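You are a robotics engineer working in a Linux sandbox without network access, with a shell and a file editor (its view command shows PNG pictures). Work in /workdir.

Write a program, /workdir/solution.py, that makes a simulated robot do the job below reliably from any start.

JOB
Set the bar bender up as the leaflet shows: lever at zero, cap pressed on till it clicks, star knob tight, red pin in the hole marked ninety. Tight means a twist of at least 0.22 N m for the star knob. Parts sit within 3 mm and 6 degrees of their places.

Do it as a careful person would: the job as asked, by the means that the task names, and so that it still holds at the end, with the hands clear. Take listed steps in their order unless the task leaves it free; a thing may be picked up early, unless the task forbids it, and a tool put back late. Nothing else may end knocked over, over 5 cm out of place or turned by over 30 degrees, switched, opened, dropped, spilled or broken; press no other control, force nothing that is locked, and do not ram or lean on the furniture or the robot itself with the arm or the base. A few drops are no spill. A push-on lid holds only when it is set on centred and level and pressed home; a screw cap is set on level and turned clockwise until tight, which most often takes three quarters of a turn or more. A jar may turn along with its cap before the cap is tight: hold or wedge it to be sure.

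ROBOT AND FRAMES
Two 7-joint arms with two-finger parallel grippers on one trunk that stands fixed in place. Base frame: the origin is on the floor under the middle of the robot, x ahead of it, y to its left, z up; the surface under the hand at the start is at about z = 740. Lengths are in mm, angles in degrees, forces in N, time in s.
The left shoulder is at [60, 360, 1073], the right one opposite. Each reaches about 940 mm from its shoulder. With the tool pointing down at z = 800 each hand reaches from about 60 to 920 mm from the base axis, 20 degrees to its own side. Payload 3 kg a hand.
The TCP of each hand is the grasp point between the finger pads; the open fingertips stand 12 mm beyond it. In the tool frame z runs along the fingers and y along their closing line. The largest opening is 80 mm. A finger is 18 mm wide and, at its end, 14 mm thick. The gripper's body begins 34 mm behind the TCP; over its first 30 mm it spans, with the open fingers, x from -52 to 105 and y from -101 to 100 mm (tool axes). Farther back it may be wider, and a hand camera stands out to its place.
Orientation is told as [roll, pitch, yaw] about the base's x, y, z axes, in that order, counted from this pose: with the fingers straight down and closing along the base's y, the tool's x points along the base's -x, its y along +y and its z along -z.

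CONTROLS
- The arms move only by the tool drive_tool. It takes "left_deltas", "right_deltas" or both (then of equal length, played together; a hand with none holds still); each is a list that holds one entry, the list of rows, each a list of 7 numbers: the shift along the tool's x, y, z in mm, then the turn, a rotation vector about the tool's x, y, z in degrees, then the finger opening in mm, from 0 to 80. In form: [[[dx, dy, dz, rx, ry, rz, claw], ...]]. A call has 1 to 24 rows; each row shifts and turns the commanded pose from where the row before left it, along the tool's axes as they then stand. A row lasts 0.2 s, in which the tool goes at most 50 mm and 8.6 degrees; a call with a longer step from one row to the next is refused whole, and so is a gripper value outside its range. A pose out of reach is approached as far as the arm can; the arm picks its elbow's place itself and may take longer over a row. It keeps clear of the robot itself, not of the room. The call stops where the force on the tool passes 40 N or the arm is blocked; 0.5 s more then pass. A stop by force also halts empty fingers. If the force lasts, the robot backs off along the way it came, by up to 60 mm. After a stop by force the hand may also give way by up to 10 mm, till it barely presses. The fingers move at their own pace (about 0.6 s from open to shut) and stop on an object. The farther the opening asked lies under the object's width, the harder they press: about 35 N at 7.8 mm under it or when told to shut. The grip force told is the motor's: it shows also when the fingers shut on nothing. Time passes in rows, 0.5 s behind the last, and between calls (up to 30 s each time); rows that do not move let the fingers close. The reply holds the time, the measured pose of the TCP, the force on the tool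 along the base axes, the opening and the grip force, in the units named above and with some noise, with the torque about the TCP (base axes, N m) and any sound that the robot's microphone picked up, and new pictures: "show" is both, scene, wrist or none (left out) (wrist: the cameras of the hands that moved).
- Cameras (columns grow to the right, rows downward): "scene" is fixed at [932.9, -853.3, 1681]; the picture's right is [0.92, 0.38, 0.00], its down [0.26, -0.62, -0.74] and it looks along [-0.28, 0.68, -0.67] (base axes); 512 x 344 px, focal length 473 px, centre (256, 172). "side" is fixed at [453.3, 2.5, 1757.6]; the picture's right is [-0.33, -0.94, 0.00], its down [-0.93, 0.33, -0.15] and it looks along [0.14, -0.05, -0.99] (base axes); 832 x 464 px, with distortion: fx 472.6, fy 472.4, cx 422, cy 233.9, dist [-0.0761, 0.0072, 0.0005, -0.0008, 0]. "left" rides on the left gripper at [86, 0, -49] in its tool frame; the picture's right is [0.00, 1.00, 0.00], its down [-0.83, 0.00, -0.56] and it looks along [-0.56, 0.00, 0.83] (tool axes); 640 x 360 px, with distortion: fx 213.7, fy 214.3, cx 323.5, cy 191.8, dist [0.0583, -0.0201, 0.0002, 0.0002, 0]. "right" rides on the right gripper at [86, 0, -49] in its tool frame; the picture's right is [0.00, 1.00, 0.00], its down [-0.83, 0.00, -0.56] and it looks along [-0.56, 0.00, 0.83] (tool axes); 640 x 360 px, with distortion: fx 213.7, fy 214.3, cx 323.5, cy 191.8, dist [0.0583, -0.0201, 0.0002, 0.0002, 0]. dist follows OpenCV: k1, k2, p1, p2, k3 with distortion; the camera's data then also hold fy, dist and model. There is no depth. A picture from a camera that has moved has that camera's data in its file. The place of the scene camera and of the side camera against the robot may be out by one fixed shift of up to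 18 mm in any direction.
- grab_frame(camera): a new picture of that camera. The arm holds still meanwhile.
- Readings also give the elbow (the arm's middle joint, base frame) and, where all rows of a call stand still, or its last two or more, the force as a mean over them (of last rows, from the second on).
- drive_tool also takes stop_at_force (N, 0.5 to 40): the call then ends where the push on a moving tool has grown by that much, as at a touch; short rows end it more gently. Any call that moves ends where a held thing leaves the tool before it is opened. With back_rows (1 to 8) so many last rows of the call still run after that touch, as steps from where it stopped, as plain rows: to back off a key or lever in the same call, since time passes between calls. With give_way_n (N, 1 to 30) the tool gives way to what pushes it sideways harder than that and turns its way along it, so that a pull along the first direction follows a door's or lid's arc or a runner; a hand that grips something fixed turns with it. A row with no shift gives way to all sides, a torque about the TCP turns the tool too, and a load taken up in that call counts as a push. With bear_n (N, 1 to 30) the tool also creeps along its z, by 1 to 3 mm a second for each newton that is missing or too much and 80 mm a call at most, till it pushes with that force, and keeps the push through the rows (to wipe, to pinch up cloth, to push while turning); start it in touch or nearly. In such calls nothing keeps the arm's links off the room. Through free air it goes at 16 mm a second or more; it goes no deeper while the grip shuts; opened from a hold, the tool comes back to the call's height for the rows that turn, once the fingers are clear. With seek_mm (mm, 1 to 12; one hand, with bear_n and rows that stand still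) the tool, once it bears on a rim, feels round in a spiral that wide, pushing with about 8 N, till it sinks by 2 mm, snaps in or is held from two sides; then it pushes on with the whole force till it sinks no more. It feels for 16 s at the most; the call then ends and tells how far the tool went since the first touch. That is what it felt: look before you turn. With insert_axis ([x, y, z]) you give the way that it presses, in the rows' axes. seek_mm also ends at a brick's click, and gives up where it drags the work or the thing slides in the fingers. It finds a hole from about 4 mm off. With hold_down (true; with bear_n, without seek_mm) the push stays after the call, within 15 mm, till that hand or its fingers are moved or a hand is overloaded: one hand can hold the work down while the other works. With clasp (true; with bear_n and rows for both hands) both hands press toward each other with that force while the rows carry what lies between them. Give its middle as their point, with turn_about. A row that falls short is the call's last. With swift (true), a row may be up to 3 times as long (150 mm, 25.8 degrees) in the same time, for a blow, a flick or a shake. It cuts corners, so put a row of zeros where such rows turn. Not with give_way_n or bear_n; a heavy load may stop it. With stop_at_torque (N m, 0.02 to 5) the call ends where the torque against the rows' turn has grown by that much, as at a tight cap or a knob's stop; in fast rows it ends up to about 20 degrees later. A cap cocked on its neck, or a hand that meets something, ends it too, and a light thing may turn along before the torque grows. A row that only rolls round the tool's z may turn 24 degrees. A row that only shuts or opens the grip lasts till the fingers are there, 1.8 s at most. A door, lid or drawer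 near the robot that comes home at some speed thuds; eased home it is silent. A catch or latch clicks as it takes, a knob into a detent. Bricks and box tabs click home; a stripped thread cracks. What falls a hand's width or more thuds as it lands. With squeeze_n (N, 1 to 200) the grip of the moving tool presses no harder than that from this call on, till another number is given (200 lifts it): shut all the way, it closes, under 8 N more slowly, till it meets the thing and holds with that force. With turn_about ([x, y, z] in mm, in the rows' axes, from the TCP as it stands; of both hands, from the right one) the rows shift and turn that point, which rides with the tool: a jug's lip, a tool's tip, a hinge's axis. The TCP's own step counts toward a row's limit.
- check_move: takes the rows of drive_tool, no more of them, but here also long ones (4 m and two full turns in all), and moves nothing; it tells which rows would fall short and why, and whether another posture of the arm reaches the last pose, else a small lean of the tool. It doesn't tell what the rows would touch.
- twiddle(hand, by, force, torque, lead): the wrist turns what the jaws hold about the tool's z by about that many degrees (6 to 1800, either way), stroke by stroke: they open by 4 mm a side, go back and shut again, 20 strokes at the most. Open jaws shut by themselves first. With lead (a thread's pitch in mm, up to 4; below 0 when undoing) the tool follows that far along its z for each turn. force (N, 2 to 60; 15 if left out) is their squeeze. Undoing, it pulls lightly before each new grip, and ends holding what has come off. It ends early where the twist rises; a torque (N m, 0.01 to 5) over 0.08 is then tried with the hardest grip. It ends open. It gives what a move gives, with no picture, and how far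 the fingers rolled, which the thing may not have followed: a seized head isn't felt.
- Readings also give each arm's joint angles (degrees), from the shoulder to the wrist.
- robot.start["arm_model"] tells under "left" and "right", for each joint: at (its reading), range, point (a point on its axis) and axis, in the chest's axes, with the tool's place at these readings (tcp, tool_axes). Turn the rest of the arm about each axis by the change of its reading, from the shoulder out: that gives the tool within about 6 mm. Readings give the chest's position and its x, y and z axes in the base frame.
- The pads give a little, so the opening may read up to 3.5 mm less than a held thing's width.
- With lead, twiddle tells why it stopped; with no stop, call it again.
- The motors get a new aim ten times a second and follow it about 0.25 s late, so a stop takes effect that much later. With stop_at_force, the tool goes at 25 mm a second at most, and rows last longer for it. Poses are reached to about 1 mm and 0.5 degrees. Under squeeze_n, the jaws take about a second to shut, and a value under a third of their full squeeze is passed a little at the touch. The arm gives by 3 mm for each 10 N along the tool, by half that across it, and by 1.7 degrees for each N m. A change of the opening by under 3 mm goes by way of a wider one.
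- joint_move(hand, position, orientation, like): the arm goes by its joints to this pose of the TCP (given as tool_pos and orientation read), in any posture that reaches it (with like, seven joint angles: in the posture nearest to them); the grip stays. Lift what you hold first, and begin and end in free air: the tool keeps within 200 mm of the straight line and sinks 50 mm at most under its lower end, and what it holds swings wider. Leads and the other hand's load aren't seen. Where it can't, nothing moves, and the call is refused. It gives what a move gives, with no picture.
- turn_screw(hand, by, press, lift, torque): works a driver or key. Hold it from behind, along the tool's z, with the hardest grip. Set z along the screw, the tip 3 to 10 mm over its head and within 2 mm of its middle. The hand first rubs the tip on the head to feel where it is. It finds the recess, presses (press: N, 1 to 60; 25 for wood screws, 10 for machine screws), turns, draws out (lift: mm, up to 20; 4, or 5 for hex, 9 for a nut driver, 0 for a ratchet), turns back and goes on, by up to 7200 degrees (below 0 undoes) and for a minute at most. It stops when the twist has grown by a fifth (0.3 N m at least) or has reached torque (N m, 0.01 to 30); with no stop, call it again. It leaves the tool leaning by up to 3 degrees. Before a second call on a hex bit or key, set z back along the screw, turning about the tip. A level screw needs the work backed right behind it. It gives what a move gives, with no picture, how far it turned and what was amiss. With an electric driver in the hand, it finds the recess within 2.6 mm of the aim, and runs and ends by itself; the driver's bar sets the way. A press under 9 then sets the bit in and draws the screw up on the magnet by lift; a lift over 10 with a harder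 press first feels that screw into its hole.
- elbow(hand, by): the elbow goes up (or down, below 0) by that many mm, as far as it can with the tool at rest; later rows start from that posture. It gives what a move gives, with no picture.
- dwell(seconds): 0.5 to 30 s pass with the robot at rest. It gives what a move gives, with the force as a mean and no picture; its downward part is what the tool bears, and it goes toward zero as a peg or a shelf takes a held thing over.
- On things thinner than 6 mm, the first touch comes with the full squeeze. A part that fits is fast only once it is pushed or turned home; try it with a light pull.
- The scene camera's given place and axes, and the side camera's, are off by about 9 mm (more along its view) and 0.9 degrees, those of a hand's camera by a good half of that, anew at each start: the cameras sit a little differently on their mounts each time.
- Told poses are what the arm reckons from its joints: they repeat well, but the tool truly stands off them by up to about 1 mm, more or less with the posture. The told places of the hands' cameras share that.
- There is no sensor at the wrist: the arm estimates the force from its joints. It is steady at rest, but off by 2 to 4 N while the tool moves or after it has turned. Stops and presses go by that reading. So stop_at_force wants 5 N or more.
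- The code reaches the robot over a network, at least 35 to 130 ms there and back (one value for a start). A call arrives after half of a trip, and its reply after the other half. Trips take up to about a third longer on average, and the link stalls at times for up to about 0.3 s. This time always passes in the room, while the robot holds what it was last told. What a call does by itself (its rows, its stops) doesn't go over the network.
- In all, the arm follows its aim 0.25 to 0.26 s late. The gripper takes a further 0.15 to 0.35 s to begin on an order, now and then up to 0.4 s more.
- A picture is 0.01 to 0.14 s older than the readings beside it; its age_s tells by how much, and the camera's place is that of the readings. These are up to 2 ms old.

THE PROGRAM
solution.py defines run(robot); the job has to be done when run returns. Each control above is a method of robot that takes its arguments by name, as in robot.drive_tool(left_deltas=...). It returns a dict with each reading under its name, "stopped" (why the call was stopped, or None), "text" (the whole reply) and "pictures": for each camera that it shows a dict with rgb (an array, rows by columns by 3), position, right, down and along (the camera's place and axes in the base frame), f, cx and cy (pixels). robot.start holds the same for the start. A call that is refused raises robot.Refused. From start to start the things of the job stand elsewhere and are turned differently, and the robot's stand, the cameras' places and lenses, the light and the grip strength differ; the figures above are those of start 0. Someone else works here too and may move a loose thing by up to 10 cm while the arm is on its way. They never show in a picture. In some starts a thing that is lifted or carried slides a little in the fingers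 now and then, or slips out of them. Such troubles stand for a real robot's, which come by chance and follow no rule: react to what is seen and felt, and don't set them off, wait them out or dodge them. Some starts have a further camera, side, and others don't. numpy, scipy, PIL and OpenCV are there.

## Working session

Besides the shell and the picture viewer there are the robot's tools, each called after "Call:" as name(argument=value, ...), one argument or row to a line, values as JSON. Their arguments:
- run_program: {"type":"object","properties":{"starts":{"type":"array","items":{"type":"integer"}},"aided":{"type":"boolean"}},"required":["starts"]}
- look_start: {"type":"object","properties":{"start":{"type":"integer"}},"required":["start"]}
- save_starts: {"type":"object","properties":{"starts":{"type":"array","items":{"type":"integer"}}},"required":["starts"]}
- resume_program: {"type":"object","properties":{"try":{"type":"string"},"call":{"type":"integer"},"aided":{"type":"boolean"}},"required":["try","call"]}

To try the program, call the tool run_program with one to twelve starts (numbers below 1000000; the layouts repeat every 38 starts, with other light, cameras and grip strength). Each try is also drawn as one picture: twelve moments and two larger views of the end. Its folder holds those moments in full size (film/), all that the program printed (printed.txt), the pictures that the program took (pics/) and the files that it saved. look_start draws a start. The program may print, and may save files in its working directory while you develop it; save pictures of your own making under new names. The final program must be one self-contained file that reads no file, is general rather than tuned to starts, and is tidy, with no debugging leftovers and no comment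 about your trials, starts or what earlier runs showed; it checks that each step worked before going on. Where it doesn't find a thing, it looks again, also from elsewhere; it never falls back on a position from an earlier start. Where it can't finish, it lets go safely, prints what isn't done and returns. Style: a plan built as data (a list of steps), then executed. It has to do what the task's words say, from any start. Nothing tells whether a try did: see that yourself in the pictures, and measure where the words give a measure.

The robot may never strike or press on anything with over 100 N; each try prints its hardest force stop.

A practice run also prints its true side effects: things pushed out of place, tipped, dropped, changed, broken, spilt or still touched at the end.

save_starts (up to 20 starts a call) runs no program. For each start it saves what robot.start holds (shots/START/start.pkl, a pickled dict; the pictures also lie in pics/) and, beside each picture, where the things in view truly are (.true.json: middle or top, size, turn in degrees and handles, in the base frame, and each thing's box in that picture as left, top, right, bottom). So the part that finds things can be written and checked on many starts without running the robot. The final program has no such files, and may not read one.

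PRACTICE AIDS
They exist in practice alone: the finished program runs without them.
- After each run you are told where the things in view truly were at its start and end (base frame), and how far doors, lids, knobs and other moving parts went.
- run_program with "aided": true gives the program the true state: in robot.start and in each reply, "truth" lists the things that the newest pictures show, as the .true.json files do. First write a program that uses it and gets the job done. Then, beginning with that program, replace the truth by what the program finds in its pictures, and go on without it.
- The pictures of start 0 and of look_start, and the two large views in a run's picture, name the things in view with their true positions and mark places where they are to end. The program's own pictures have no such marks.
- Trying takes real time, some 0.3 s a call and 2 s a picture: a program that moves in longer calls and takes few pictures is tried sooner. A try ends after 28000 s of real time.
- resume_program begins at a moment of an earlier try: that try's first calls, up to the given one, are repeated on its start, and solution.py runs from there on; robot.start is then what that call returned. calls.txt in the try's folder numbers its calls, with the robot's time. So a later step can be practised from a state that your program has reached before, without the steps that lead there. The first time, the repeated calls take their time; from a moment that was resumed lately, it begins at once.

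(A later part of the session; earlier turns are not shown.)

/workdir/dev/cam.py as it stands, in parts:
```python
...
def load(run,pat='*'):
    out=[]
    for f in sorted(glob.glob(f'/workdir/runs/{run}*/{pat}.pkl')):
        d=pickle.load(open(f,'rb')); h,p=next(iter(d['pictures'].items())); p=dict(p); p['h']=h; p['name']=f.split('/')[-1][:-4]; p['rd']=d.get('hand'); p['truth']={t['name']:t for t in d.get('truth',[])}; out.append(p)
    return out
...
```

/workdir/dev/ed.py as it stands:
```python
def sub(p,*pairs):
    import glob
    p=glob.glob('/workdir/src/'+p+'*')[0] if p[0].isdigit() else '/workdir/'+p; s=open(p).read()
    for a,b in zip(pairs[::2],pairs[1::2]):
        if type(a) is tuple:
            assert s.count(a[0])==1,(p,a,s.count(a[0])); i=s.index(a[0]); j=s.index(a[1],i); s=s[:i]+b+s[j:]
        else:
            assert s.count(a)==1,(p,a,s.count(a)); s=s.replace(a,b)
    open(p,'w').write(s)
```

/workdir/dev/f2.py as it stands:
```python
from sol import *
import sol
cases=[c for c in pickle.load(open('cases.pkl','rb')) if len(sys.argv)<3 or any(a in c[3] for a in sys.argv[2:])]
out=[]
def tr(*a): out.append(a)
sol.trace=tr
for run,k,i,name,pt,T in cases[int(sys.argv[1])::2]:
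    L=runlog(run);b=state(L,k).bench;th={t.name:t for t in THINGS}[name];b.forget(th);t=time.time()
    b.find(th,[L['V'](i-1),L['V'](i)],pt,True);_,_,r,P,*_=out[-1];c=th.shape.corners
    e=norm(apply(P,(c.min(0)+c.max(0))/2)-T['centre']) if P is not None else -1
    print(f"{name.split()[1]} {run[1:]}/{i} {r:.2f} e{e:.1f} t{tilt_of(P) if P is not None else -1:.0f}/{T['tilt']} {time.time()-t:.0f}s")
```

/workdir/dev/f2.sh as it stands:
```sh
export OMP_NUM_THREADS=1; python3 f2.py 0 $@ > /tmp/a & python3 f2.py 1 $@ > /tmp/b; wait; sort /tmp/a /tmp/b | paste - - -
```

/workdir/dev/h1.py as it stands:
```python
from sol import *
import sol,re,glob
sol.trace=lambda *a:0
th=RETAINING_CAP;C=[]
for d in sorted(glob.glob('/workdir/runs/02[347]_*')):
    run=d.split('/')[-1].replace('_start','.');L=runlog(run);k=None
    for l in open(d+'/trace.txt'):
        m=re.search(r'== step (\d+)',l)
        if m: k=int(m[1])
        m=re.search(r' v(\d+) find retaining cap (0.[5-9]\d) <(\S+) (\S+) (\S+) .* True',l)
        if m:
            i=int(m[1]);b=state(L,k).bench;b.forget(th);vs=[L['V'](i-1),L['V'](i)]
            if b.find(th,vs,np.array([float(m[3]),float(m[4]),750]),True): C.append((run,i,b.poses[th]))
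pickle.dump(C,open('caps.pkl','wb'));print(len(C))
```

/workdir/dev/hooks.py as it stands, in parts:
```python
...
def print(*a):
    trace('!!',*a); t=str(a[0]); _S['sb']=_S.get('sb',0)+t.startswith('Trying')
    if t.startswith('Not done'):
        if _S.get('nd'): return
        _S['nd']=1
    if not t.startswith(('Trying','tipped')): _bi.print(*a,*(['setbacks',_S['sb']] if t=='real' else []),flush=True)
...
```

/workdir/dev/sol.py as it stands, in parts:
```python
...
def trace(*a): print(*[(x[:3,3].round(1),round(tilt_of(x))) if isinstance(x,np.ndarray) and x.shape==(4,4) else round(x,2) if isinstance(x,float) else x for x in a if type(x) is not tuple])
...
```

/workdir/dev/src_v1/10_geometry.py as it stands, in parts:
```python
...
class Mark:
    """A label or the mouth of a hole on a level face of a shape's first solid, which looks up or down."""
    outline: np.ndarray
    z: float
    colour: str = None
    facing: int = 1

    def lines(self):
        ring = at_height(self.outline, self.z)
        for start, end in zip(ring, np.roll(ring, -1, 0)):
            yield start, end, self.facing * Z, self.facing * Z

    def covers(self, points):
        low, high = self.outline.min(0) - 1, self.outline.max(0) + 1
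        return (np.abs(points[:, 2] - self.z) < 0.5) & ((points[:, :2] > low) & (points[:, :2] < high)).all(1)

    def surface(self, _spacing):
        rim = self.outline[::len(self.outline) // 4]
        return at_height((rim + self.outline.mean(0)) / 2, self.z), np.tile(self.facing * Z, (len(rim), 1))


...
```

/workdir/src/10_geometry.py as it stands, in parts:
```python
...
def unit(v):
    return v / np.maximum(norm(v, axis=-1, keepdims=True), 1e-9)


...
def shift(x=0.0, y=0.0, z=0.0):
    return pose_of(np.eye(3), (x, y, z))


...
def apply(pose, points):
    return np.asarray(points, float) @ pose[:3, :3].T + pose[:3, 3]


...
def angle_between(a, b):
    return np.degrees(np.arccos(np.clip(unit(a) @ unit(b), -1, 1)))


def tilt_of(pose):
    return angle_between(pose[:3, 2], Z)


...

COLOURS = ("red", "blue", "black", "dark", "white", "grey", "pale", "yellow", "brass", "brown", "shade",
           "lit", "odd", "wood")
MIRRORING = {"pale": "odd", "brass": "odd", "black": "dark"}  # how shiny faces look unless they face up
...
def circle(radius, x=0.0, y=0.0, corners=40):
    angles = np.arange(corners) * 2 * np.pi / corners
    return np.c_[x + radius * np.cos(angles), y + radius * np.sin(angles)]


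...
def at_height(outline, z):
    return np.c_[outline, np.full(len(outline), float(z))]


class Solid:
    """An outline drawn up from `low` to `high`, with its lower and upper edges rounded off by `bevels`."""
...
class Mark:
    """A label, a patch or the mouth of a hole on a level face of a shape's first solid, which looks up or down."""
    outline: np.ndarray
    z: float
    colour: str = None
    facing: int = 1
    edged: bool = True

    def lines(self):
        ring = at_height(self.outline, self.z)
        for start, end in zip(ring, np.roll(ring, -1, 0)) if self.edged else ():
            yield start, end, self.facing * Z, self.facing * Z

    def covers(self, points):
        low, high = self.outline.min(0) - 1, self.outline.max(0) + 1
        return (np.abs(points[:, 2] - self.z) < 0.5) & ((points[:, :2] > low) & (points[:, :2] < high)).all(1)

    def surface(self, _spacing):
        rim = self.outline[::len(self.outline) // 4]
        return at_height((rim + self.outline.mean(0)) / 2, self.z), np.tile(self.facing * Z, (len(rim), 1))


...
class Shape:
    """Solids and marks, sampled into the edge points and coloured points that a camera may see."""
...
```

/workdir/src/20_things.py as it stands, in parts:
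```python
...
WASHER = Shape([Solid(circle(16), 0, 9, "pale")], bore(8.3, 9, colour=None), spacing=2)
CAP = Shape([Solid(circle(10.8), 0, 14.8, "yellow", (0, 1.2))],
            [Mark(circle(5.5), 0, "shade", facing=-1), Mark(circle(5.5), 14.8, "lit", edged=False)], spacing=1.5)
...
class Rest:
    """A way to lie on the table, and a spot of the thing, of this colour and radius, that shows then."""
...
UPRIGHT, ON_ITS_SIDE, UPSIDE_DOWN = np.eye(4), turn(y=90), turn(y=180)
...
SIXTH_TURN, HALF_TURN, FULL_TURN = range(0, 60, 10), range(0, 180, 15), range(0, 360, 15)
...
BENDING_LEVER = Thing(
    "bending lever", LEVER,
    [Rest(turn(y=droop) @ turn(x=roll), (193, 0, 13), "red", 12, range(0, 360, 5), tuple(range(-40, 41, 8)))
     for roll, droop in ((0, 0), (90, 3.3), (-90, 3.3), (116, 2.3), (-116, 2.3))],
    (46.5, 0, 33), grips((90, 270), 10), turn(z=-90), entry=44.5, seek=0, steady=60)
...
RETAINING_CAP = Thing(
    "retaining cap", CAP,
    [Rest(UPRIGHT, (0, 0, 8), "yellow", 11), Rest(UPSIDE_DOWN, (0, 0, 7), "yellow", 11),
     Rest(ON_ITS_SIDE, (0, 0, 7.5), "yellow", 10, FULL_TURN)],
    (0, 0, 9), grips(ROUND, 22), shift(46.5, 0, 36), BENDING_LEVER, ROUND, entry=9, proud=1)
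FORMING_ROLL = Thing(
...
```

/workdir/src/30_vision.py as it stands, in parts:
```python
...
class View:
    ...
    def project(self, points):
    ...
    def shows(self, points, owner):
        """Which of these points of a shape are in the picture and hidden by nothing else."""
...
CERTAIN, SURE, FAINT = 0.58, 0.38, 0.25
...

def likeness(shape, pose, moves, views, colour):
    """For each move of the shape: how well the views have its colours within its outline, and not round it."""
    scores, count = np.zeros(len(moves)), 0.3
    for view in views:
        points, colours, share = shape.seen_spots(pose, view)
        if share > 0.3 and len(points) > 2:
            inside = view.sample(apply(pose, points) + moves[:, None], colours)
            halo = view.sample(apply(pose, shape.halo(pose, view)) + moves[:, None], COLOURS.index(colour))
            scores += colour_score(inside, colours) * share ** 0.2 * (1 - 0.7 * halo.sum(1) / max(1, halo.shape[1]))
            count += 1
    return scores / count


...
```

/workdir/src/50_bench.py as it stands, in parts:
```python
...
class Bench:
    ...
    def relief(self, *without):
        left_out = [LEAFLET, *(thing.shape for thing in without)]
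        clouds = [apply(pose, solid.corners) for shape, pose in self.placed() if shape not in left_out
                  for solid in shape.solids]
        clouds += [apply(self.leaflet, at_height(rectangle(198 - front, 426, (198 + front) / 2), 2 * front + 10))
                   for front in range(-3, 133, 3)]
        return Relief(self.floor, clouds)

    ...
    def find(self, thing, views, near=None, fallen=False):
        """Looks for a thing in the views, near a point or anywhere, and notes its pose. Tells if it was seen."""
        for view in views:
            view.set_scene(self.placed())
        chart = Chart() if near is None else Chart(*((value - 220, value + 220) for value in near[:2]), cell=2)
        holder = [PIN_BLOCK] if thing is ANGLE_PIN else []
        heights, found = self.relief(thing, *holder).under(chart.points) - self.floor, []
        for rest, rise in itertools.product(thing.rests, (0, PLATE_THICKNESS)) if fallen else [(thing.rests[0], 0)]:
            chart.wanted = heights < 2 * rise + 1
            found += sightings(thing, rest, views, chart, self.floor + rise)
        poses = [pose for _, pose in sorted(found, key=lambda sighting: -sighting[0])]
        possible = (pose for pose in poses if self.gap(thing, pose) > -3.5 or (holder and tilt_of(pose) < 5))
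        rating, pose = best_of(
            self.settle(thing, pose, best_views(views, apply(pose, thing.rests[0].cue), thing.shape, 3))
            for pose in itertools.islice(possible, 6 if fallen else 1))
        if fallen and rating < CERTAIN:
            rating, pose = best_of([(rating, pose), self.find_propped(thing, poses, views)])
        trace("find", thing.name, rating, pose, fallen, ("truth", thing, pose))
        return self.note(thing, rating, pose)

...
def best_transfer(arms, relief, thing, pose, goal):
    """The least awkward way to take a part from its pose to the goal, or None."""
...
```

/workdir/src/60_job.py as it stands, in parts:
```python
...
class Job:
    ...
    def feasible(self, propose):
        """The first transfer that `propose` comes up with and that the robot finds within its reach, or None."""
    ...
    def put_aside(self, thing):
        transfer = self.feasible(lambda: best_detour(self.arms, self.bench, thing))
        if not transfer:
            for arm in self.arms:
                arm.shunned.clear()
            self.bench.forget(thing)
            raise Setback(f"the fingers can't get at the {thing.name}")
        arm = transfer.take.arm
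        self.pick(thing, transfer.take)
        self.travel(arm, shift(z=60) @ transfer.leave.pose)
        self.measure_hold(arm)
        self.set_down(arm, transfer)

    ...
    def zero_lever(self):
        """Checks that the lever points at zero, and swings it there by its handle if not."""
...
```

View /workdir/v/a.png

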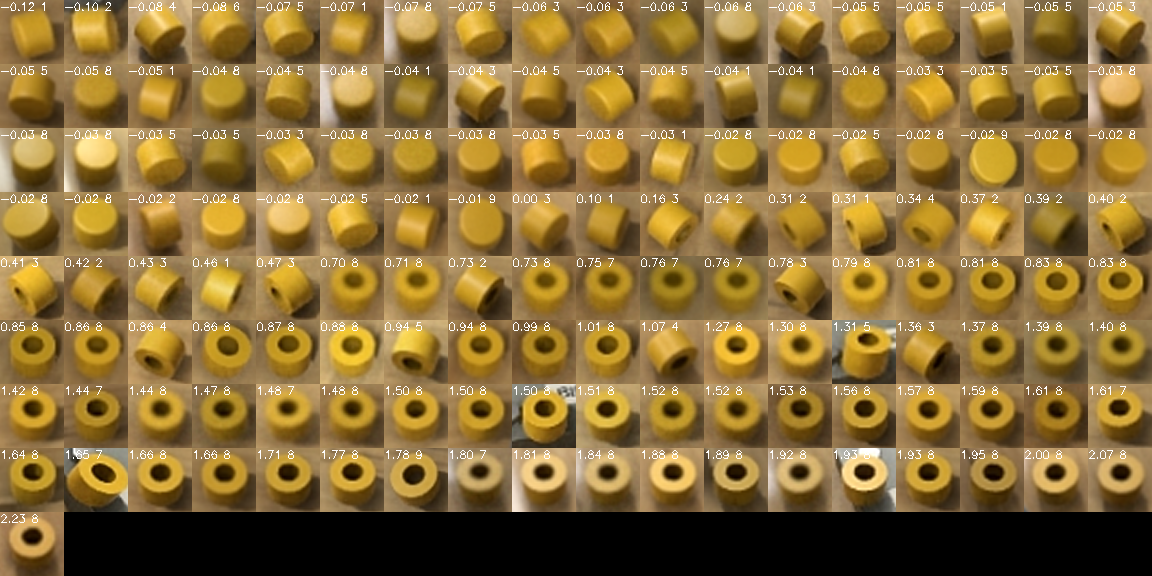

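```bash
cd /workdir/dev && python3 - <<'E'
from ed import sub
sub('10','''"brown", "shade",
           "lit", "odd", "wood")''','''"brown", "shade",
           "odd", "wood")''','    edged: bool = True\n','',' if self.edged else ()','',
'"""A label, a patch or the mouth','"""A label or the mouth')
sub('20',('CAP = Shape','STAR ='),'''CAP_HEIGHT = 14.8
CAP = Shape([Solid(circle(10.8), 0, CAP_HEIGHT, "yellow", (0, 1.2))], [Mark(circle(5.5), 0, facing=-1)], spacing=1.5)
''',
('''    [Rest(UPRIGHT, (0, 0, 8), "yellow", 11)''','''    (0, 0, 9), grips'''),
'''    [Rest(UPRIGHT, (0, 0, 8), "yellow", 11), Rest(ON_ITS_SIDE, (0, 0, 7.5), "yellow", 10, FULL_TURN)],
''')
sub('30','''def likeness(''','''def cap_the_right_way_round(pose, views):
    """The cap's pose, turned end for end if the views show its bore, darker than the rim, to be at the other end."""
    def brightness(view, radius, z):
        pixels = view.project(apply(pose, at_height(circle(radius), z)))
        return cv2.remap(np.float32(view.rgb[..., 0]) + 1, np.float32(pixels[None]), None, cv2.INTER_LINEAR)

    evidence = 0.0
    for view, (z, way) in itertools.product(views, ((0, -1), (CAP_HEIGHT, 1))):
        facing = way * unit(view.eye - apply(pose, z * Z)) @ pose[:3, 2]
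        if facing > 0.15 and view.shows(apply(pose, at_height(circle(8), z)), CAP).all():
            rim = np.percentile(brightness(view, 8, z), 25)
            middle = np.percentile([brightness(view, radius, z) for radius in (1.5, 3.5)], 15)
            evidence -= way * facing * np.clip(np.log(rim / middle) - 0.08, -0.12, 0.3)
    return pose if evidence >= 0 else pose @ shift(z=CAP_HEIGHT) @ UPSIDE_DOWN


def likeness(''')
sub('50','''        trace("find", thing.name''','''        if thing is RETAINING_CAP and thing in self.last_seen and rating > SURE:
            pose = cap_the_right_way_round(pose, views)
        trace("find", thing.name''')
sub('60','''                return
            transfer = self.feasible(
                lambda: best_transfer(self.arms, bench.relief(thing), thing''','''                return
            if thing in bench.last_seen and thing is not BENDING_LEVER:
                self.zero_lever()  # a part that has fallen or jammed may have pushed it round
            transfer = self.feasible(
                lambda: best_transfer(self.arms, bench.relief(thing), thing''')
E
sh f2.sh cap; cp caps.pkl caps0.pkl; python3 h1.py; python3 - <<'E'
from sol import *
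A={(r,i):P for r,i,P in pickle.load(open('caps0.pkl','rb'))}
for r,i,P in pickle.load(open('caps.pkl','rb')):
    a=angle_between(P[:3,2],A[r,i][:3,2])
    if a>12: print(r,i,round(a),round(tilt_of(A[r,i])),round(tilt_of(P)))
E
```

```text
cap 17.2/31 0.82 e1.3 t180/180 3s	cap 17.2/47 0.62 e0.5 t0/0 2s	cap 20.6/52 0.84 e2.0 t180/180 1s
cap 20.6/68 0.84 e1.0 t90/90 1s	cap 23.10/37 0.83 e1.1 t0/0 2s	cap 23.10/41 0.79 e0.7 t90/89 2s
cap 23.13/44 0.87 e0.5 t0/0 2s	cap 23.13/50 0.74 e0.4 t0/0 1s	cap 23.13/54 0.81 e1.0 t180/180 2s
cap 23.13/59 0.79 e0.9 t90/90 1s	cap 23.5/37 0.61 e1.5 t180/180 1s	cap 23.5/41 0.62 e0.9 t180/180 2s
cap 23.5/46 0.75 e0.3 t90/90 1s	cap 23.5/50 0.66 e0.6 t0/0 2s	cap 23.6/38 0.78 e1.1 t180/180 2s
cap 23.6/43 0.81 e1.0 t90/90 2s	cap 23.7/43 0.76 e1.3 t180/180 1s	cap 23.7/47 0.81 e1.4 t180/180 1s
cap 23.7/52 0.76 e1.0 t90/90 1s	cap 23.7/56 0.69 e0.6 t0/0 1s	
76
024.9 58 180 90 90
027.14 46 180 90 90
027.14 60 180 90 90
027.14 73 180 90 90
027.14 87 179 90 90
027.14 114 96 90 90
```

```bash
cd /workdir; ls; wc -l src/*.py; cat build.sh; cat dev/hooks.py; cat dev/h1.py
```

```text
build.sh
dev
pics
runs
shots
solution.py
src
start0
summ.py
v
  263 src/10_geometry.py
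  146 src/20_things.py
  392 src/30_vision.py
  205 src/40_arm.py
  362 src/50_bench.py
  507 src/60_job.py
 1875 total
cd /workdir; cat src/*.py $EXTRA dev/hooks.py > solution.py
if [ -n "$1" ]; then python3 -c "
import pickle,glob
r,_,st='$1'.partition('.')
f=glob.glob('runs/%03d_start%s/log.pkl'%(int(r),st or '*'))[0]
s=pickle.load(open(f,'rb'))['states'][$2]
open('solution.py','a').write('_RESUME=%r\n'%(s,));print(f,'resume at call',s[1])"; fi
python3 -c "import solution"

# ---- development hooks
import pickle as _pk, time as _tm, traceback as _tb
np.set_printoptions(suppress=True,precision=2,linewidth=200)
_LOG={'views':[],'calls':[]}; _S={'clock':0,'n':0}
def _f(a):
    if type(a) is tuple and a and isinstance(a[0],str) and a[0]=='truth':
        t=_S.get('T',{}).get(a[1].name)
        if not t or a[2] is None: return ''
        c=a[1].shape.corners;e=apply(a[2],(c.min(0)+c.max(0))/2)-t['centre']
        return 'E[%.1f %.1f %.1f'%tuple(e)+(' yaw %.1f'%((yaw_of(a[2])-t['yaw']+90)%180-90) if a[1].name in('bending lever','stop block') else '')+(' tilt %d/%d'%(tilt_of(a[2]),t['tilt']) if t['tilt'] or tilt_of(a[2])>1 else '')+']'
    if isinstance(a,np.ndarray) and a.shape==(4,4):
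        if a[2,2]<-.3: b=a@FINGERS_DOWN; return f"<{a[0,3]:.1f} {a[1,3]:.1f} {a[2,3]:.1f} yaw {np.degrees(np.arctan2(-b[0,1],b[1,1])):.1f} lean {np.degrees(np.arcsin(b[2,0])):.0f} v>"
        return f"<{a[0,3]:.1f} {a[1,3]:.1f} {a[2,3]:.1f} yaw {yaw_of(a):.1f}"+(f" tilt {angle_between(a[:3,2],Z):.0f}" if a[2,2]<.9998 else "")+">"
    if isinstance(a,np.ndarray) and a.ndim==1: return '['+' '.join(f'{v:.2f}' if abs(v)>.004 else '0' for v in a)+']'
    if isinstance(a,(float,np.floating)): return f'{a:.2f}'
    return str(a)
import builtins as _bi
def trace(*a):
    with open('trace.txt','a') as f: _bi.print(f"{_S['clock']:.0f}s c{_S['n']} v{len(_LOG['views'])-1}",*map(_f,a),file=f)
def print(*a):
    trace('!!',*a); t=str(a[0]); _S['sb']=_S.get('sb',0)+t.startswith('Trying')
    if t.startswith('Not done'):
        if _S.get('nd'): return
        _S['nd']=1
    if not t.startswith(('Trying','tipped')): _bi.print(*a,*(['setbacks',_S['sb']] if t=='real' else []),flush=True)
_call=Link.call
_STD=('left','right','chest','clock','stopped','text','truth','pictures','taken')
def _c(self,control,**k):
    _S['n']+=1
    if _S['clock']>2300: raise RuntimeError('too long')
    r=_call(self,control,**k); _S['clock']=r.get('clock',_S['clock'])
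    _LOG['calls'].append((control,k,{a:b for a,b in r.items() if a not in('pictures','text')}))
    ex={a:b for a,b in r.items() if not a.startswith(_STD) or (a.startswith(('left ','right ')) and 'joints allow' not in a)}
    ex={a:b for a,b in ex.items() if 'mean' not in a and a not in('stops so far','every row is in reach')}
    if r['stopped'] or ex:
        h=k.get('hand') or ('left' if 'left_deltas' in k else 'right')
        trace('  *',control,{a:b for a,b in k.items() if 'deltas' not in a and a!='insert_axis'},(r['stopped'] or '').split(';')[0].replace('the force on the tool changed by as much as was asked','touch').replace('stopped in ',''),ex,r.get(h+'_ft_force'),r.get(h+'_torque'),r.get(h+'_gripper_width'))
    if control=='grab_frame': _S['truth']=r.get('truth')
    return r
Link.call=_c
_vo=Arm.view_of
def _v(self,reply):
    v=_vo(self,reply)
    T={t['name']:t for t in reply.get('truth') or []}
    _S['T']=T
    _LOG['views'].append(dict(side=self.side,n=_S['n'],told=shift(*-self.offset)@self.pose,opening=self.opening,truth=T,hold=self.hold and (self.hold.thing.name,self.hold.pose.copy()),pic={k:x for k,x in reply['pictures'][self.side].items() if k!='rgb'}))
    return v
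Arm.view_of=_v
_ji=Job.__init__
import io as _io, base64 as _b64
class _P(_pk.Pickler):
    def persistent_id(s,o):
        if isinstance(o,Thing): return ('T',o.name)
        if isinstance(o,Link): return ('L',0)
        if isinstance(o,View): return ('V',0)
class _U(_pk.Unpickler):
    def persistent_load(s,p): return {t.name:t for t in THINGS}[p[1]] if p[0]=='T' else _S['link'] if p[0]=='L' else None
    def find_class(s,m,n): return globals()[n] if n in globals() and not m.startswith(('numpy','builtins')) else super().find_class(m,n)
def _enc(o):
    if isinstance(o,(Thing,Link,View)): return o
    if isinstance(o,Arm) and not _S.get('top'): return ('@arm',o.side)
    if isinstance(o,dict): return {_enc(k):_enc(v) for k,v in o.items()}
    if type(o) in (list,tuple,set): return type(o)(map(_enc,o))
    if type(o).__name__ in globals() and hasattr(o,'__dict__'): _S['top']=0; return ('@obj',type(o).__name__,_enc(o.__dict__))
    return o
def _dec(o):
    if type(o) is tuple and o and isinstance(o[0],str) and o[0]=='@arm': return _S['arms'][o[1]]
    if type(o) is tuple and o and isinstance(o[0],str) and o[0]=='@obj': x=object.__new__(globals()[o[1]]); x.__dict__.update(_dec(o[2])); return x
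    if isinstance(o,dict): return {_dec(k):_dec(v) for k,v in o.items()}
    if type(o) in (list,tuple,set): return type(o)(map(_dec,o))
    return o
def _state(j):
    A=[]
    for a in j.arms: _S['top']=1; A.append(_enc(a))
    f=_io.BytesIO(); _P(f).dump((A,_enc(j.__dict__),{k:v for k,v in j.link.readings.items() if k not in('pictures','truth','text')})); return _b64.b64encode(f.getvalue()).decode()
def _j(self,robot):
    _S['job']=self
    if '_RESUME' not in globals(): return _ji(self,robot)
    _S['link']=Link(robot); _S['n']=_RESUME[1]
    A,D,R=_U(_io.BytesIO(_b64.b64decode(_RESUME[2]))).load()
    _S['link'].readings={**R,**_S['link'].readings}
    _S['arms']={a.side:a for a in map(_dec,A)}
    self.__dict__.update(_dec(D)); del PLAN[:_RESUME[0]]; _S['k']=_RESUME[0]
_perform=perform
def perform(job,step):
    k=_S.get('k',0); _S['k']=k+1
    _LOG.setdefault('states',{})[k]=(k,_S['n'],_state(job)); trace('== step',k,step.aim)
    return _perform(job,step)
Job.__init__=_j
_run=run
def run(robot):
    t=_tm.time()
    try: _run(robot)
    except Exception: print(_tb.format_exc()[-1500:])
    finally:
        j=_S['job'];_LOG['cal']={a.side:(a.mount,a.offset) for a in j.arms};_LOG['plate']=j.bench.plate;_LOG['leaflet']=j.bench.leaflet
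        _pk.dump(_LOG,open('log.pkl','wb'));print('real',round(_tm.time()-t),'cpu',round(_tm.process_time()),'MB',__import__('resource').getrusage(0).ru_maxrss//1024)
from sol import *
import sol,re,glob
sol.trace=lambda *a:0
th=RETAINING_CAP;C=[]
for d in sorted(glob.glob('/workdir/runs/02[347]_*')):
    run=d.split('/')[-1].replace('_start','.');L=runlog(run);k=None
    for l in open(d+'/trace.txt'):
        m=re.search(r'== step (\d+)',l)
        if m: k=int(m[1])
        m=re.search(r' v(\d+) find retaining cap (0.[5-9]\d) <(\S+) (\S+) (\S+) .* True',l)
        if m:
            i=int(m[1]);b=state(L,k).bench;b.forget(th);vs=[L['V'](i-1),L['V'](i)]
            if b.find(th,vs,np.array([float(m[3]),float(m[4]),750]),True): C.append((run,i,b.poses[th]))
pickle.dump(C,open('caps.pkl','wb'));print(len(C))
```

```bash
cd /workdir; cat src/10_geometry.py src/20_things.py
```

```text
"""Sets up the bar bender as its leaflet shows.

The hand cameras are calibrated on the base plate. Every part is found by fitting a 3-D model
to the pictures, measured again in the fingers, lowered into its place and checked there.
Lengths are in mm and angles in degrees; poses are 4 x 4 matrices.
"""
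import itertools
import math
from dataclasses import dataclass, replace
from functools import cached_property, lru_cache
from typing import Callable

import cv2
import numpy as np
from scipy.ndimage import gaussian_filter1d
from scipy.spatial import ConvexHull
from scipy.spatial.transform import Rotation

inv = np.linalg.inv
norm = np.linalg.norm
X, Y, Z = np.eye(3)


class Setback(Exception):
    """A step did not work out."""


# ---------------------------------------------------------------- poses

def unit(v):
    return v / np.maximum(norm(v, axis=-1, keepdims=True), 1e-9)


def pose_of(rotation, position):
    pose = np.eye(4)
    pose[:3, :3], pose[:3, 3] = rotation, position
    return pose


def shift(x=0.0, y=0.0, z=0.0):
    return pose_of(np.eye(3), (x, y, z))


def turn(x=0.0, y=0.0, z=0.0):
    """The pose that turns by this rotation vector."""
    return pose_of(cv2.Rodrigues(np.radians([x, y, z], dtype=float))[0], 0)


def apply(pose, points):
    return np.asarray(points, float) @ pose[:3, :3].T + pose[:3, 3]


def rotation_vector(pose):
    return Rotation.from_matrix(pose[:3, :3]).as_rotvec(degrees=True)


def yaw_of(pose):
    return np.degrees(np.arctan2(pose[1, 0], pose[0, 0]))


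def level(pose):
    return shift(*pose[:3, 3]) @ turn(z=yaw_of(pose))


def angle_between(a, b):
    return np.degrees(np.arccos(np.clip(unit(a) @ unit(b), -1, 1)))


def tilt_of(pose):
    return angle_between(pose[:3, 2], Z)


def nudged(pose, step):
    """The pose shifted by step[:3] and turned in place by step[3:], both in the outer axes."""
    return pose_of(turn(*step[3:])[:3, :3] @ pose[:3, :3], pose[:3, 3] + step[:3])


def step_between(a, b):
    return np.r_[b[:3, 3] - a[:3, 3], rotation_vector(b @ inv(a))]


def spread_out(points, apart, count):
    """The first few of the points that lie this far apart."""
    chosen = []
    for point in points:
        if len(chosen) < count and all(norm(point - other) > apart for other in chosen):
            chosen.append(point)
    return chosen


# ---------------------------------------------------------------- shapes

COLOURS = ("red", "blue", "black", "dark", "white", "grey", "pale", "yellow", "brass", "brown", "shade",
           "odd", "wood")
MIRRORING = {"pale": "odd", "brass": "odd", "black": "dark"}  # how shiny faces look unless they face up
SIDE_COLOURS = np.array([COLOURS.index(MIRRORING.get(colour, colour)) for colour in COLOURS])


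def circle(radius, x=0.0, y=0.0, corners=40):
    angles = np.arange(corners) * 2 * np.pi / corners
    return np.c_[x + radius * np.cos(angles), y + radius * np.sin(angles)]


def rectangle(length, width, x=0.0, y=0.0):
    return np.array([(1, 1), (-1, 1), (-1, -1), (1, -1)]) * (length / 2, width / 2) + (x, y)


def at_height(outline, z):
    return np.c_[outline, np.full(len(outline), float(z))]


class Solid:
    """An outline drawn up from `low` to `high`, with its lower and upper edges rounded off by `bevels`."""

    def __init__(self, outline, low, high, colour=None, bevels=(0, 0), place=np.eye(4)):
        outline = np.asarray(outline, float)
        inward = unit(outline.mean(0) - outline)
        rings = []
        for z, bevel, way in ((low, bevels[0], -1), (high, bevels[1], 1)):
            for angle in np.radians((0, 30, 60, 90) if bevel else (0,))[::way]:
                rings.append(at_height(outline + inward * bevel * (1 - np.cos(angle)),
                                       z - way * bevel * (1 - np.sin(angle))))
        self.rings, self.axis = apply(place, rings), place[:3, 2]
        self.corners = self.rings.reshape(-1, 3)
        self.planes = np.unique(ConvexHull(self.corners).equations.round(3), axis=0)
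        self.middle = self.corners.mean(0)
        self.radius = norm(self.corners - self.middle, axis=1).max()
        self.colour = colour

    def lines(self):
        """Yields the edges as: start, end, and the normals of the two faces that meet there."""
        ahead = np.roll(self.rings, -1, 1)
        sides = unit(np.cross((ahead - self.rings)[:-1], np.diff(self.rings, axis=0)))
        top = np.broadcast_to(self.axis, sides[:1].shape)
        faces = np.concatenate([-top, sides, top])
        for k, ring in enumerate(self.rings):
            yield from zip(ring, ahead[k], faces[k], faces[k + 1])
        for k, side in enumerate(sides):
            yield from zip(self.rings[k], self.rings[k + 1], np.roll(side, 1, 0), side)

    def surface(self, spacing):
        """Points strewn over the surface, with their normals."""
        ends = [np.broadcast_to(ring.mean(0), ring.shape)[None] for ring in self.rings[[0, -1]]]
        rings = np.concatenate([ends[0], self.rings, ends[1]])
        ahead = np.roll(rings, -1, 1)
        triangles = np.concatenate([np.stack([rings[:-1], ahead[:-1], ahead[1:]], 2),
                                    np.stack([rings[:-1], ahead[1:], rings[1:]], 2)]).reshape(-1, 3, 3)
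        normals = np.cross(triangles[:, 1] - triangles[:, 0], triangles[:, 2] - triangles[:, 0])
        area = np.cumsum(norm(normals, axis=1)) / 2
        chosen = np.searchsorted(area, np.arange(spacing ** 2 / 2, area[-1], spacing ** 2))
        mix = np.random.default_rng(0).dirichlet((1, 1, 1), len(chosen))
        return np.einsum("ij,ijk->ik", mix, triangles[chosen]), unit(normals[chosen])

    def distances(self, points):
        """About how far outside the solid the points are."""
        return (points @ self.planes[:, :3].T + self.planes[:, 3]).max(1)

    def hides(self, points, eye, skin=0.1):
        """Which of the points lie behind or inside this solid, grown by `skin`, seen from the eye."""
        start = points @ self.planes[:, :3].T + self.planes[:, 3] - skin
        slope = (eye - points) @ self.planes[:, :3].T
        crossing = -start / np.where(np.abs(slope) < 1e-9, 1e-9, slope)
        return np.where(slope < 0, crossing, 0).max(1) < np.where(slope >= 0, crossing, 1).min(1)


@dataclass
class Mark:
    """A label or the mouth of a hole on a level face of a shape's first solid, which looks up or down."""
    outline: np.ndarray
    z: float
    colour: str = None
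    facing: int = 1

    def lines(self):
        ring = at_height(self.outline, self.z)
        for start, end in zip(ring, np.roll(ring, -1, 0)):
            yield start, end, self.facing * Z, self.facing * Z

    def covers(self, points):
        low, high = self.outline.min(0) - 1, self.outline.max(0) + 1
        return (np.abs(points[:, 2] - self.z) < 0.5) & ((points[:, :2] > low) & (points[:, :2] < high)).all(1)

    def surface(self, _spacing):
        rim = self.outline[::len(self.outline) // 4]
        return at_height((rim + self.outline.mean(0)) / 2, self.z), np.tile(self.facing * Z, (len(rim), 1))


def bore(radius, height, x=0.0, y=0.0, colour="shade"):
    mouth = circle(radius, x, y, 32)
    return [Mark(mouth, height, colour), Mark(mouth, 0, colour, -1)]


class Shape:
    """Solids and marks, sampled into the edge points and coloured points that a camera may see."""

    def __init__(self, solids, marks=(), spacing=2.5, spin=0):
        self.solids = solids
        self.spin = spin  # how far it may have rolled about its own axis, however it lies
        self.corners = np.vstack([solid.corners for solid in solids])
        self.is_round = all(solid.distances(apply(turn(z=30), solid.corners)).max() < 0.2 for solid in solids)
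        shown = [(index, solid) for index, solid in enumerate(solids) if solid.colour]
        edges, spots = [], []
        for owner, source in shown + [(0, mark) for mark in marks]:
            for start, end, one, other in source.lines():
                count = max(1, round(norm(end - start) / spacing))
                sharp = isinstance(source, Mark) or one @ other < 0.5
                edges += [[*(start + (end - start) * (k + 0.5) / count), *(end - start) / count,
                           *one, *other, sharp, owner] for k in range(count)]
            if source.colour:
                points, normals = source.surface(1.6 * spacing)
                bare = sum((mark.covers(points) for mark in marks if mark is not source), np.zeros(len(points))) == 0
                spots += [[*point, *normal, COLOURS.index(source.colour), owner]
                          for point, normal in zip(points[bare], normals[bare])]
        self.edges, self.spots = np.array(edges), np.array(spots)

    def heights(self, pose):
        """The lowest and the highest z of the shape in this pose."""
        heights = apply(pose, self.corners)[:, 2]
        return heights.min(), heights.max()

    def middle(self, pose):
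        return apply(pose, self.corners.mean(0))

    def _unhidden(self, rows, pose, view):
        eye = apply(inv(pose), view.eye)
        seen = view.shows(apply(pose, rows[:, :3]), self)
        for index, solid in enumerate(self.solids):
            others = rows[:, -1] != index
            seen[others] &= ~solid.hides(rows[others, :3], eye)
        return rows[seen]

    def seen_edges(self, pose, view):
        """Middles and spans, in the shape's own frame, of the bits of edge that the view shows."""
        sight = unit(apply(inv(pose), view.eye) - self.edges[:, :3])
        one, other = ((sight * self.edges[:, k:k + 3]).sum(1) for k in (6, 9))
        outline = (one > 0) != (other > 0)
        crease = (self.edges[:, 12] > 0) & (np.minimum(one, other) > 0.15)
        edges = self._unhidden(self.edges[outline | crease], pose, view)
        return edges[:, :3], edges[:, 3:6]

    def halo(self, pose, view):
        """Points that the view shows just outside the shape's outline."""
        points, _ = self.seen_edges(pose, view)
        points = points[::2] + 4 * unit(points[::2] - self.corners.mean(0))
        eye = apply(inv(pose), view.eye)
        return points[~np.any([solid.hides(2 * points - eye, eye, 2) for solid in self.solids], 0)]

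    def seen_spots(self, pose, view):
        """The points that the view shows, their colours, and which share they are of those facing it."""
        sight = unit(apply(inv(pose), view.eye) - self.spots[:, :3])
        facing = self.spots[(sight * self.spots[:, 3:6]).sum(1) > 0.3]
        spots = self._unhidden(facing, pose, view)
        colours = spots[:, 6].astype(int)
        colours = np.where(spots[:, 3:6] @ pose[2, :3] > 0.9, colours, SIDE_COLOURS[colours])
        return spots[:, :3], colours, len(spots) / max(1, len(facing))


def box(x, y, z, colour=None, place=np.eye(4)):
    """A solid that spans the three ranges."""
    outline = rectangle(abs(x[1] - x[0]), abs(y[1] - y[0]), np.mean(x), np.mean(y))
    return Solid(outline, *z, colour, place=place)


# ---------------------------------------------------------------- the things of the job

TABLE_Z = 740.0
PLATE_THICKNESS = 16.0
HOLE_90 = (66.9, 20.7)

PLATE = Shape(
    [box((-95, 115), (-135, 115), (-PLATE_THICKNESS, 0), "grey"),
     Solid(circle(7.7, corners=16), 0, 44.5), Solid(circle(4, corners=12), 44.5, 58),
     *(Solid(circle(4, x, -43.1, 12), 0, 22) for x in (-46.2, -70.2)),
     *(Solid(circle(7.5, x, y, 8), 0, 5) for x in (-81, 101) for y in (-121, 101))],
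    [*(Mark(rectangle(15.3, 26.2, x, y), 0.4, "white") for x, y in ((89.25, 27.3), (82.35, -43.7), (43.85, 82.4))),
     *(Mark(rectangle(15.3, 16, x, -115.1), 0.4, "yellow") for x in (-22, 22)),
     *(Mark(circle(5.1, x, y, 16), 0, "shade") for x, y in (HOLE_90, (61.8, -32.8), (32.8, 61.9))),
     Mark(rectangle(16.2, 75.4, -70.1, 40.1), 0.4, "white")],
    spacing=5)

LEVER = Shape(
    [Solid([(-22, -12), (-12, -22), (62, -22), (85, -10), (85, 10), (62, 22), (-12, 22), (-22, 12)], 0, 10, "black"),
     box((70, 160), (-10, 10), (0, 10), "black"),
     Solid(circle(12), 151, 235, "red", (2, 4), shift(z=12) @ turn(y=90)),
     Solid(circle(5, 46.5, 0, 20), 10, 45, "pale", (0, 0.8))],
    bore(8.3, 10, colour=None), spacing=4)
ROLLER = Shape([Solid(circle(18, corners=48), 0, 26, "brass", (1, 1))], bore(5.4, 26))
ROLL = Shape([Solid(circle(24.6, corners=56), 0, 26, "pale")], bore(8.3, 26), spacing=3)
WASHER = Shape([Solid(circle(16), 0, 9, "pale")], bore(8.3, 9, colour=None), spacing=2)
CAP_HEIGHT = 14.8
CAP = Shape([Solid(circle(10.8), 0, CAP_HEIGHT, "yellow", (0, 1.2))], [Mark(circle(5.5), 0, facing=-1)], spacing=1.5)
STAR = circle(19.7 - 1.7 * np.cos(6 * np.arange(72) * np.pi / 36), corners=72)
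KNOB = Shape([Solid(STAR, 16, 28, "black", (1.5, 1.5)), Solid(circle(11.8, corners=32), 0, 16, "black")], spin=15)
BLOCK = Shape([box((-14, 14), (-24, 24), (0, 36), "blue")], bore(4.4, 36, 0, 12) + bore(4.4, 36, 0, -12), spacing=3)
PIN = Shape([Solid(circle(10.8), 28.4, 56, "red", (3.6, 4.7)),
             Solid(circle(4.8, corners=20), 0, 28.4, "pale", (1.8, 0))], spacing=2)
HOLDER = Shape([box((-25, 25), (-25, 25), (0, 30), "brown")], bore(5.5, 30)[:1], spacing=4)
LEAFLET_LEAN = turn(y=-63)
LEAFLET = Shape([box((0, 297), (-210, 210), (-0.4, 0), "grey", LEAFLET_LEAN),
                 box((0, 297), (-210, 210), (-8, -1), place=LEAFLET_LEAN)], spacing=12)


@dataclass
class Fixture:
    """A large thing that stays where it is, with the patches of colour that tell it from above."""
    name: str
    shape: Shape
    pattern: list
    yaws: range
    middle: tuple = (0, 0)
    flips: tuple = (0,)


BASE = Fixture("base plate", PLATE,
               [("grey", rectangle(200, 240, 10, -10)), *(("grey", rectangle(20, 230, x, -10)) for x in (-85, 105)),
                *(("grey", rectangle(190, 20, 10, y)) for y in (-125, 105)),
                *(("wood", rectangle(14, 230, x, -10)) for x in (-108, 128)),
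                *(("wood", rectangle(190, 14, 10, y)) for y in (-150, 130))],
               range(-90, 90, 4), (10, -10), (0, 180))
SHEET = Fixture("leaflet", LEAFLET,
                [*(("grey", rectangle(40, 130, 24, y)) for y in (-135, 0, 135)), ("wood", rectangle(14, 410, -10)),
                 *(("wood", rectangle(20, 22, 8, y)) for y in (-232, 232))], range(-45, 46, 3))


@dataclass
class Rest:
    """A way to lie on the table, and a spot of the thing, of this colour and radius, that shows then."""
    attitude: np.ndarray
    cue: tuple
    colour: str
    size: float
    yaws: range = range(1)
    slide: tuple = ()


@dataclass(eq=False)
class Thing:
    """A loose thing. A part of the bender also tells how it is held and where it belongs."""
    name: str
    shape: Shape
    rests: list                 # upright first, then as it may lie after a fall
    pinch: tuple = None         # where the middle of the pads goes
    grips: tuple = ()           # the hand's yaws against the part, each with the width between the pads
    seat: np.ndarray = None     # its pose on its carrier
    carrier: "Thing" = None     # the plate, if none is named
    alike: range = range(1)     # turns that leave it as good as the same
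    entry: float = 0.0          # height over its seat at which the close fit begins
    proud: float = 0.0          # height over its seat at which it rests till it is pressed or screwed home
    seek: float = 4.0           # how widely it may be rubbed round to find the fit
    steady: float = 45.0        # greatest tilt from which it settles upright

    def resting(self, attitude):
        return shift(z=-self.shape.heights(attitude)[0]) @ attitude


UPRIGHT, ON_ITS_SIDE, UPSIDE_DOWN = np.eye(4), turn(y=90), turn(y=180)
ROUND = range(0, 360, 10)
SIXTH_TURN, HALF_TURN, FULL_TURN = range(0, 60, 10), range(0, 180, 15), range(0, 360, 15)
FACING_THE_ROBOT = range(90, 270, 15)


def grips(yaws, width):
    return tuple((yaw, width) for yaw in yaws)


BENDING_LEVER = Thing(
    "bending lever", LEVER,
    [Rest(turn(y=droop) @ turn(x=roll), (193, 0, 13), "red", 12, range(0, 360, 5), tuple(range(-40, 41, 8)))
     for roll, droop in ((0, 0), (90, 3.3), (-90, 3.3), (116, 2.3), (-116, 2.3))],
    (46.5, 0, 33), grips((90, 270), 10), turn(z=-90), entry=44.5, seek=0, steady=60)
LEVER_HANDLE = replace(BENDING_LEVER, pinch=(185, 0, 13), grips=grips((0, 180), 24))
COUNTER_ROLLER = Thing(
    "counter roller", ROLLER,
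    [Rest(UPRIGHT, (0, 0, 26), "shade", 5), Rest(ON_ITS_SIDE, (0, 0, 13), "yellow", 14, FACING_THE_ROBOT)],
    (0, 0, 16), grips(ROUND, 36), shift(46.5, 0, 10), BENDING_LEVER, ROUND, entry=35)
RETAINING_CAP = Thing(
    "retaining cap", CAP,
    [Rest(UPRIGHT, (0, 0, 8), "yellow", 11), Rest(ON_ITS_SIDE, (0, 0, 7.5), "yellow", 10, FULL_TURN)],
    (0, 0, 9), grips(ROUND, 22), shift(46.5, 0, 36), BENDING_LEVER, ROUND, entry=9, proud=1)
FORMING_ROLL = Thing(
    "forming roll", ROLL,
    [Rest(UPRIGHT, (0, 0, 26), "shade", 8),
     *(Rest(ON_ITS_SIDE, (0, 0, 13), colour, 18, FACING_THE_ROBOT) for colour in ("pale", "odd"))],
    (0, 0, 17), grips(ROUND, 50), shift(z=10), alike=ROUND, entry=34.5)
NYLON_WASHER = Thing(
    "nylon washer", WASHER,
    [Rest(UPRIGHT, (0, 0, 7), "white", 16), Rest(ON_ITS_SIDE, (0, 0, 4.5), "white", 10, FACING_THE_ROBOT)],
    (0, 0, 4.5), grips(ROUND, 32), shift(z=36), alike=ROUND, entry=8.5)
STAR_KNOB = Thing(
    "star knob", KNOB,
    [Rest(UPRIGHT, (0, 0, 21), "black", 16, SIXTH_TURN), Rest(UPSIDE_DOWN, (0, 0, 16), "black", 16, SIXTH_TURN),
     *(Rest(turn(y=tilt) @ turn(z=spin), (0, 0, 17), "black", 16, FULL_TURN) for tilt in (65, 90) for spin in (15, 45))],
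    (0, 0, 22), grips(ROUND, 39), shift(z=45), alike=ROUND, entry=13, proud=7.3, steady=28)
STOP_BLOCK = Thing(
    "stop block", BLOCK,
    [Rest(UPRIGHT, (0, 0, 20), "blue", 16, HALF_TURN), Rest(ON_ITS_SIDE, (0, 0, 18), "blue", 16, FACING_THE_ROBOT),
     Rest(ON_ITS_SIDE @ turn(z=90), (0, 0, 18), "blue", 16, FACING_THE_ROBOT)],
    (0, 0, 26), grips((90, 270), 28) + grips((0, 180), 48), shift(-58.2, -43.1) @ turn(z=90),
    alike=range(0, 360, 180), entry=22, steady=30)
ANGLE_PIN = Thing(
    "angle pin", PIN,
    [Rest(UPRIGHT, (0, 0, 43), "red", 11), Rest(UPSIDE_DOWN, (0, 0, 43), "red", 11),
     *(Rest(turn(y=tilt), (0, 0, 43), "red", 11, FULL_TURN) for tilt in (79, 90))],
    (0, 0, 44), grips(ROUND, 22), shift(*HOLE_90, -PLATE_THICKNESS), alike=ROUND, entry=16, steady=4)
PIN_BLOCK = Thing("pin block", HOLDER, [Rest(UPRIGHT, (0, 0, 30), "shade", 5, range(0, 90, 10))])
THINGS = (BENDING_LEVER, STOP_BLOCK, PIN_BLOCK, FORMING_ROLL, COUNTER_ROLLER, STAR_KNOB, NYLON_WASHER,
          RETAINING_CAP, ANGLE_PIN)
```

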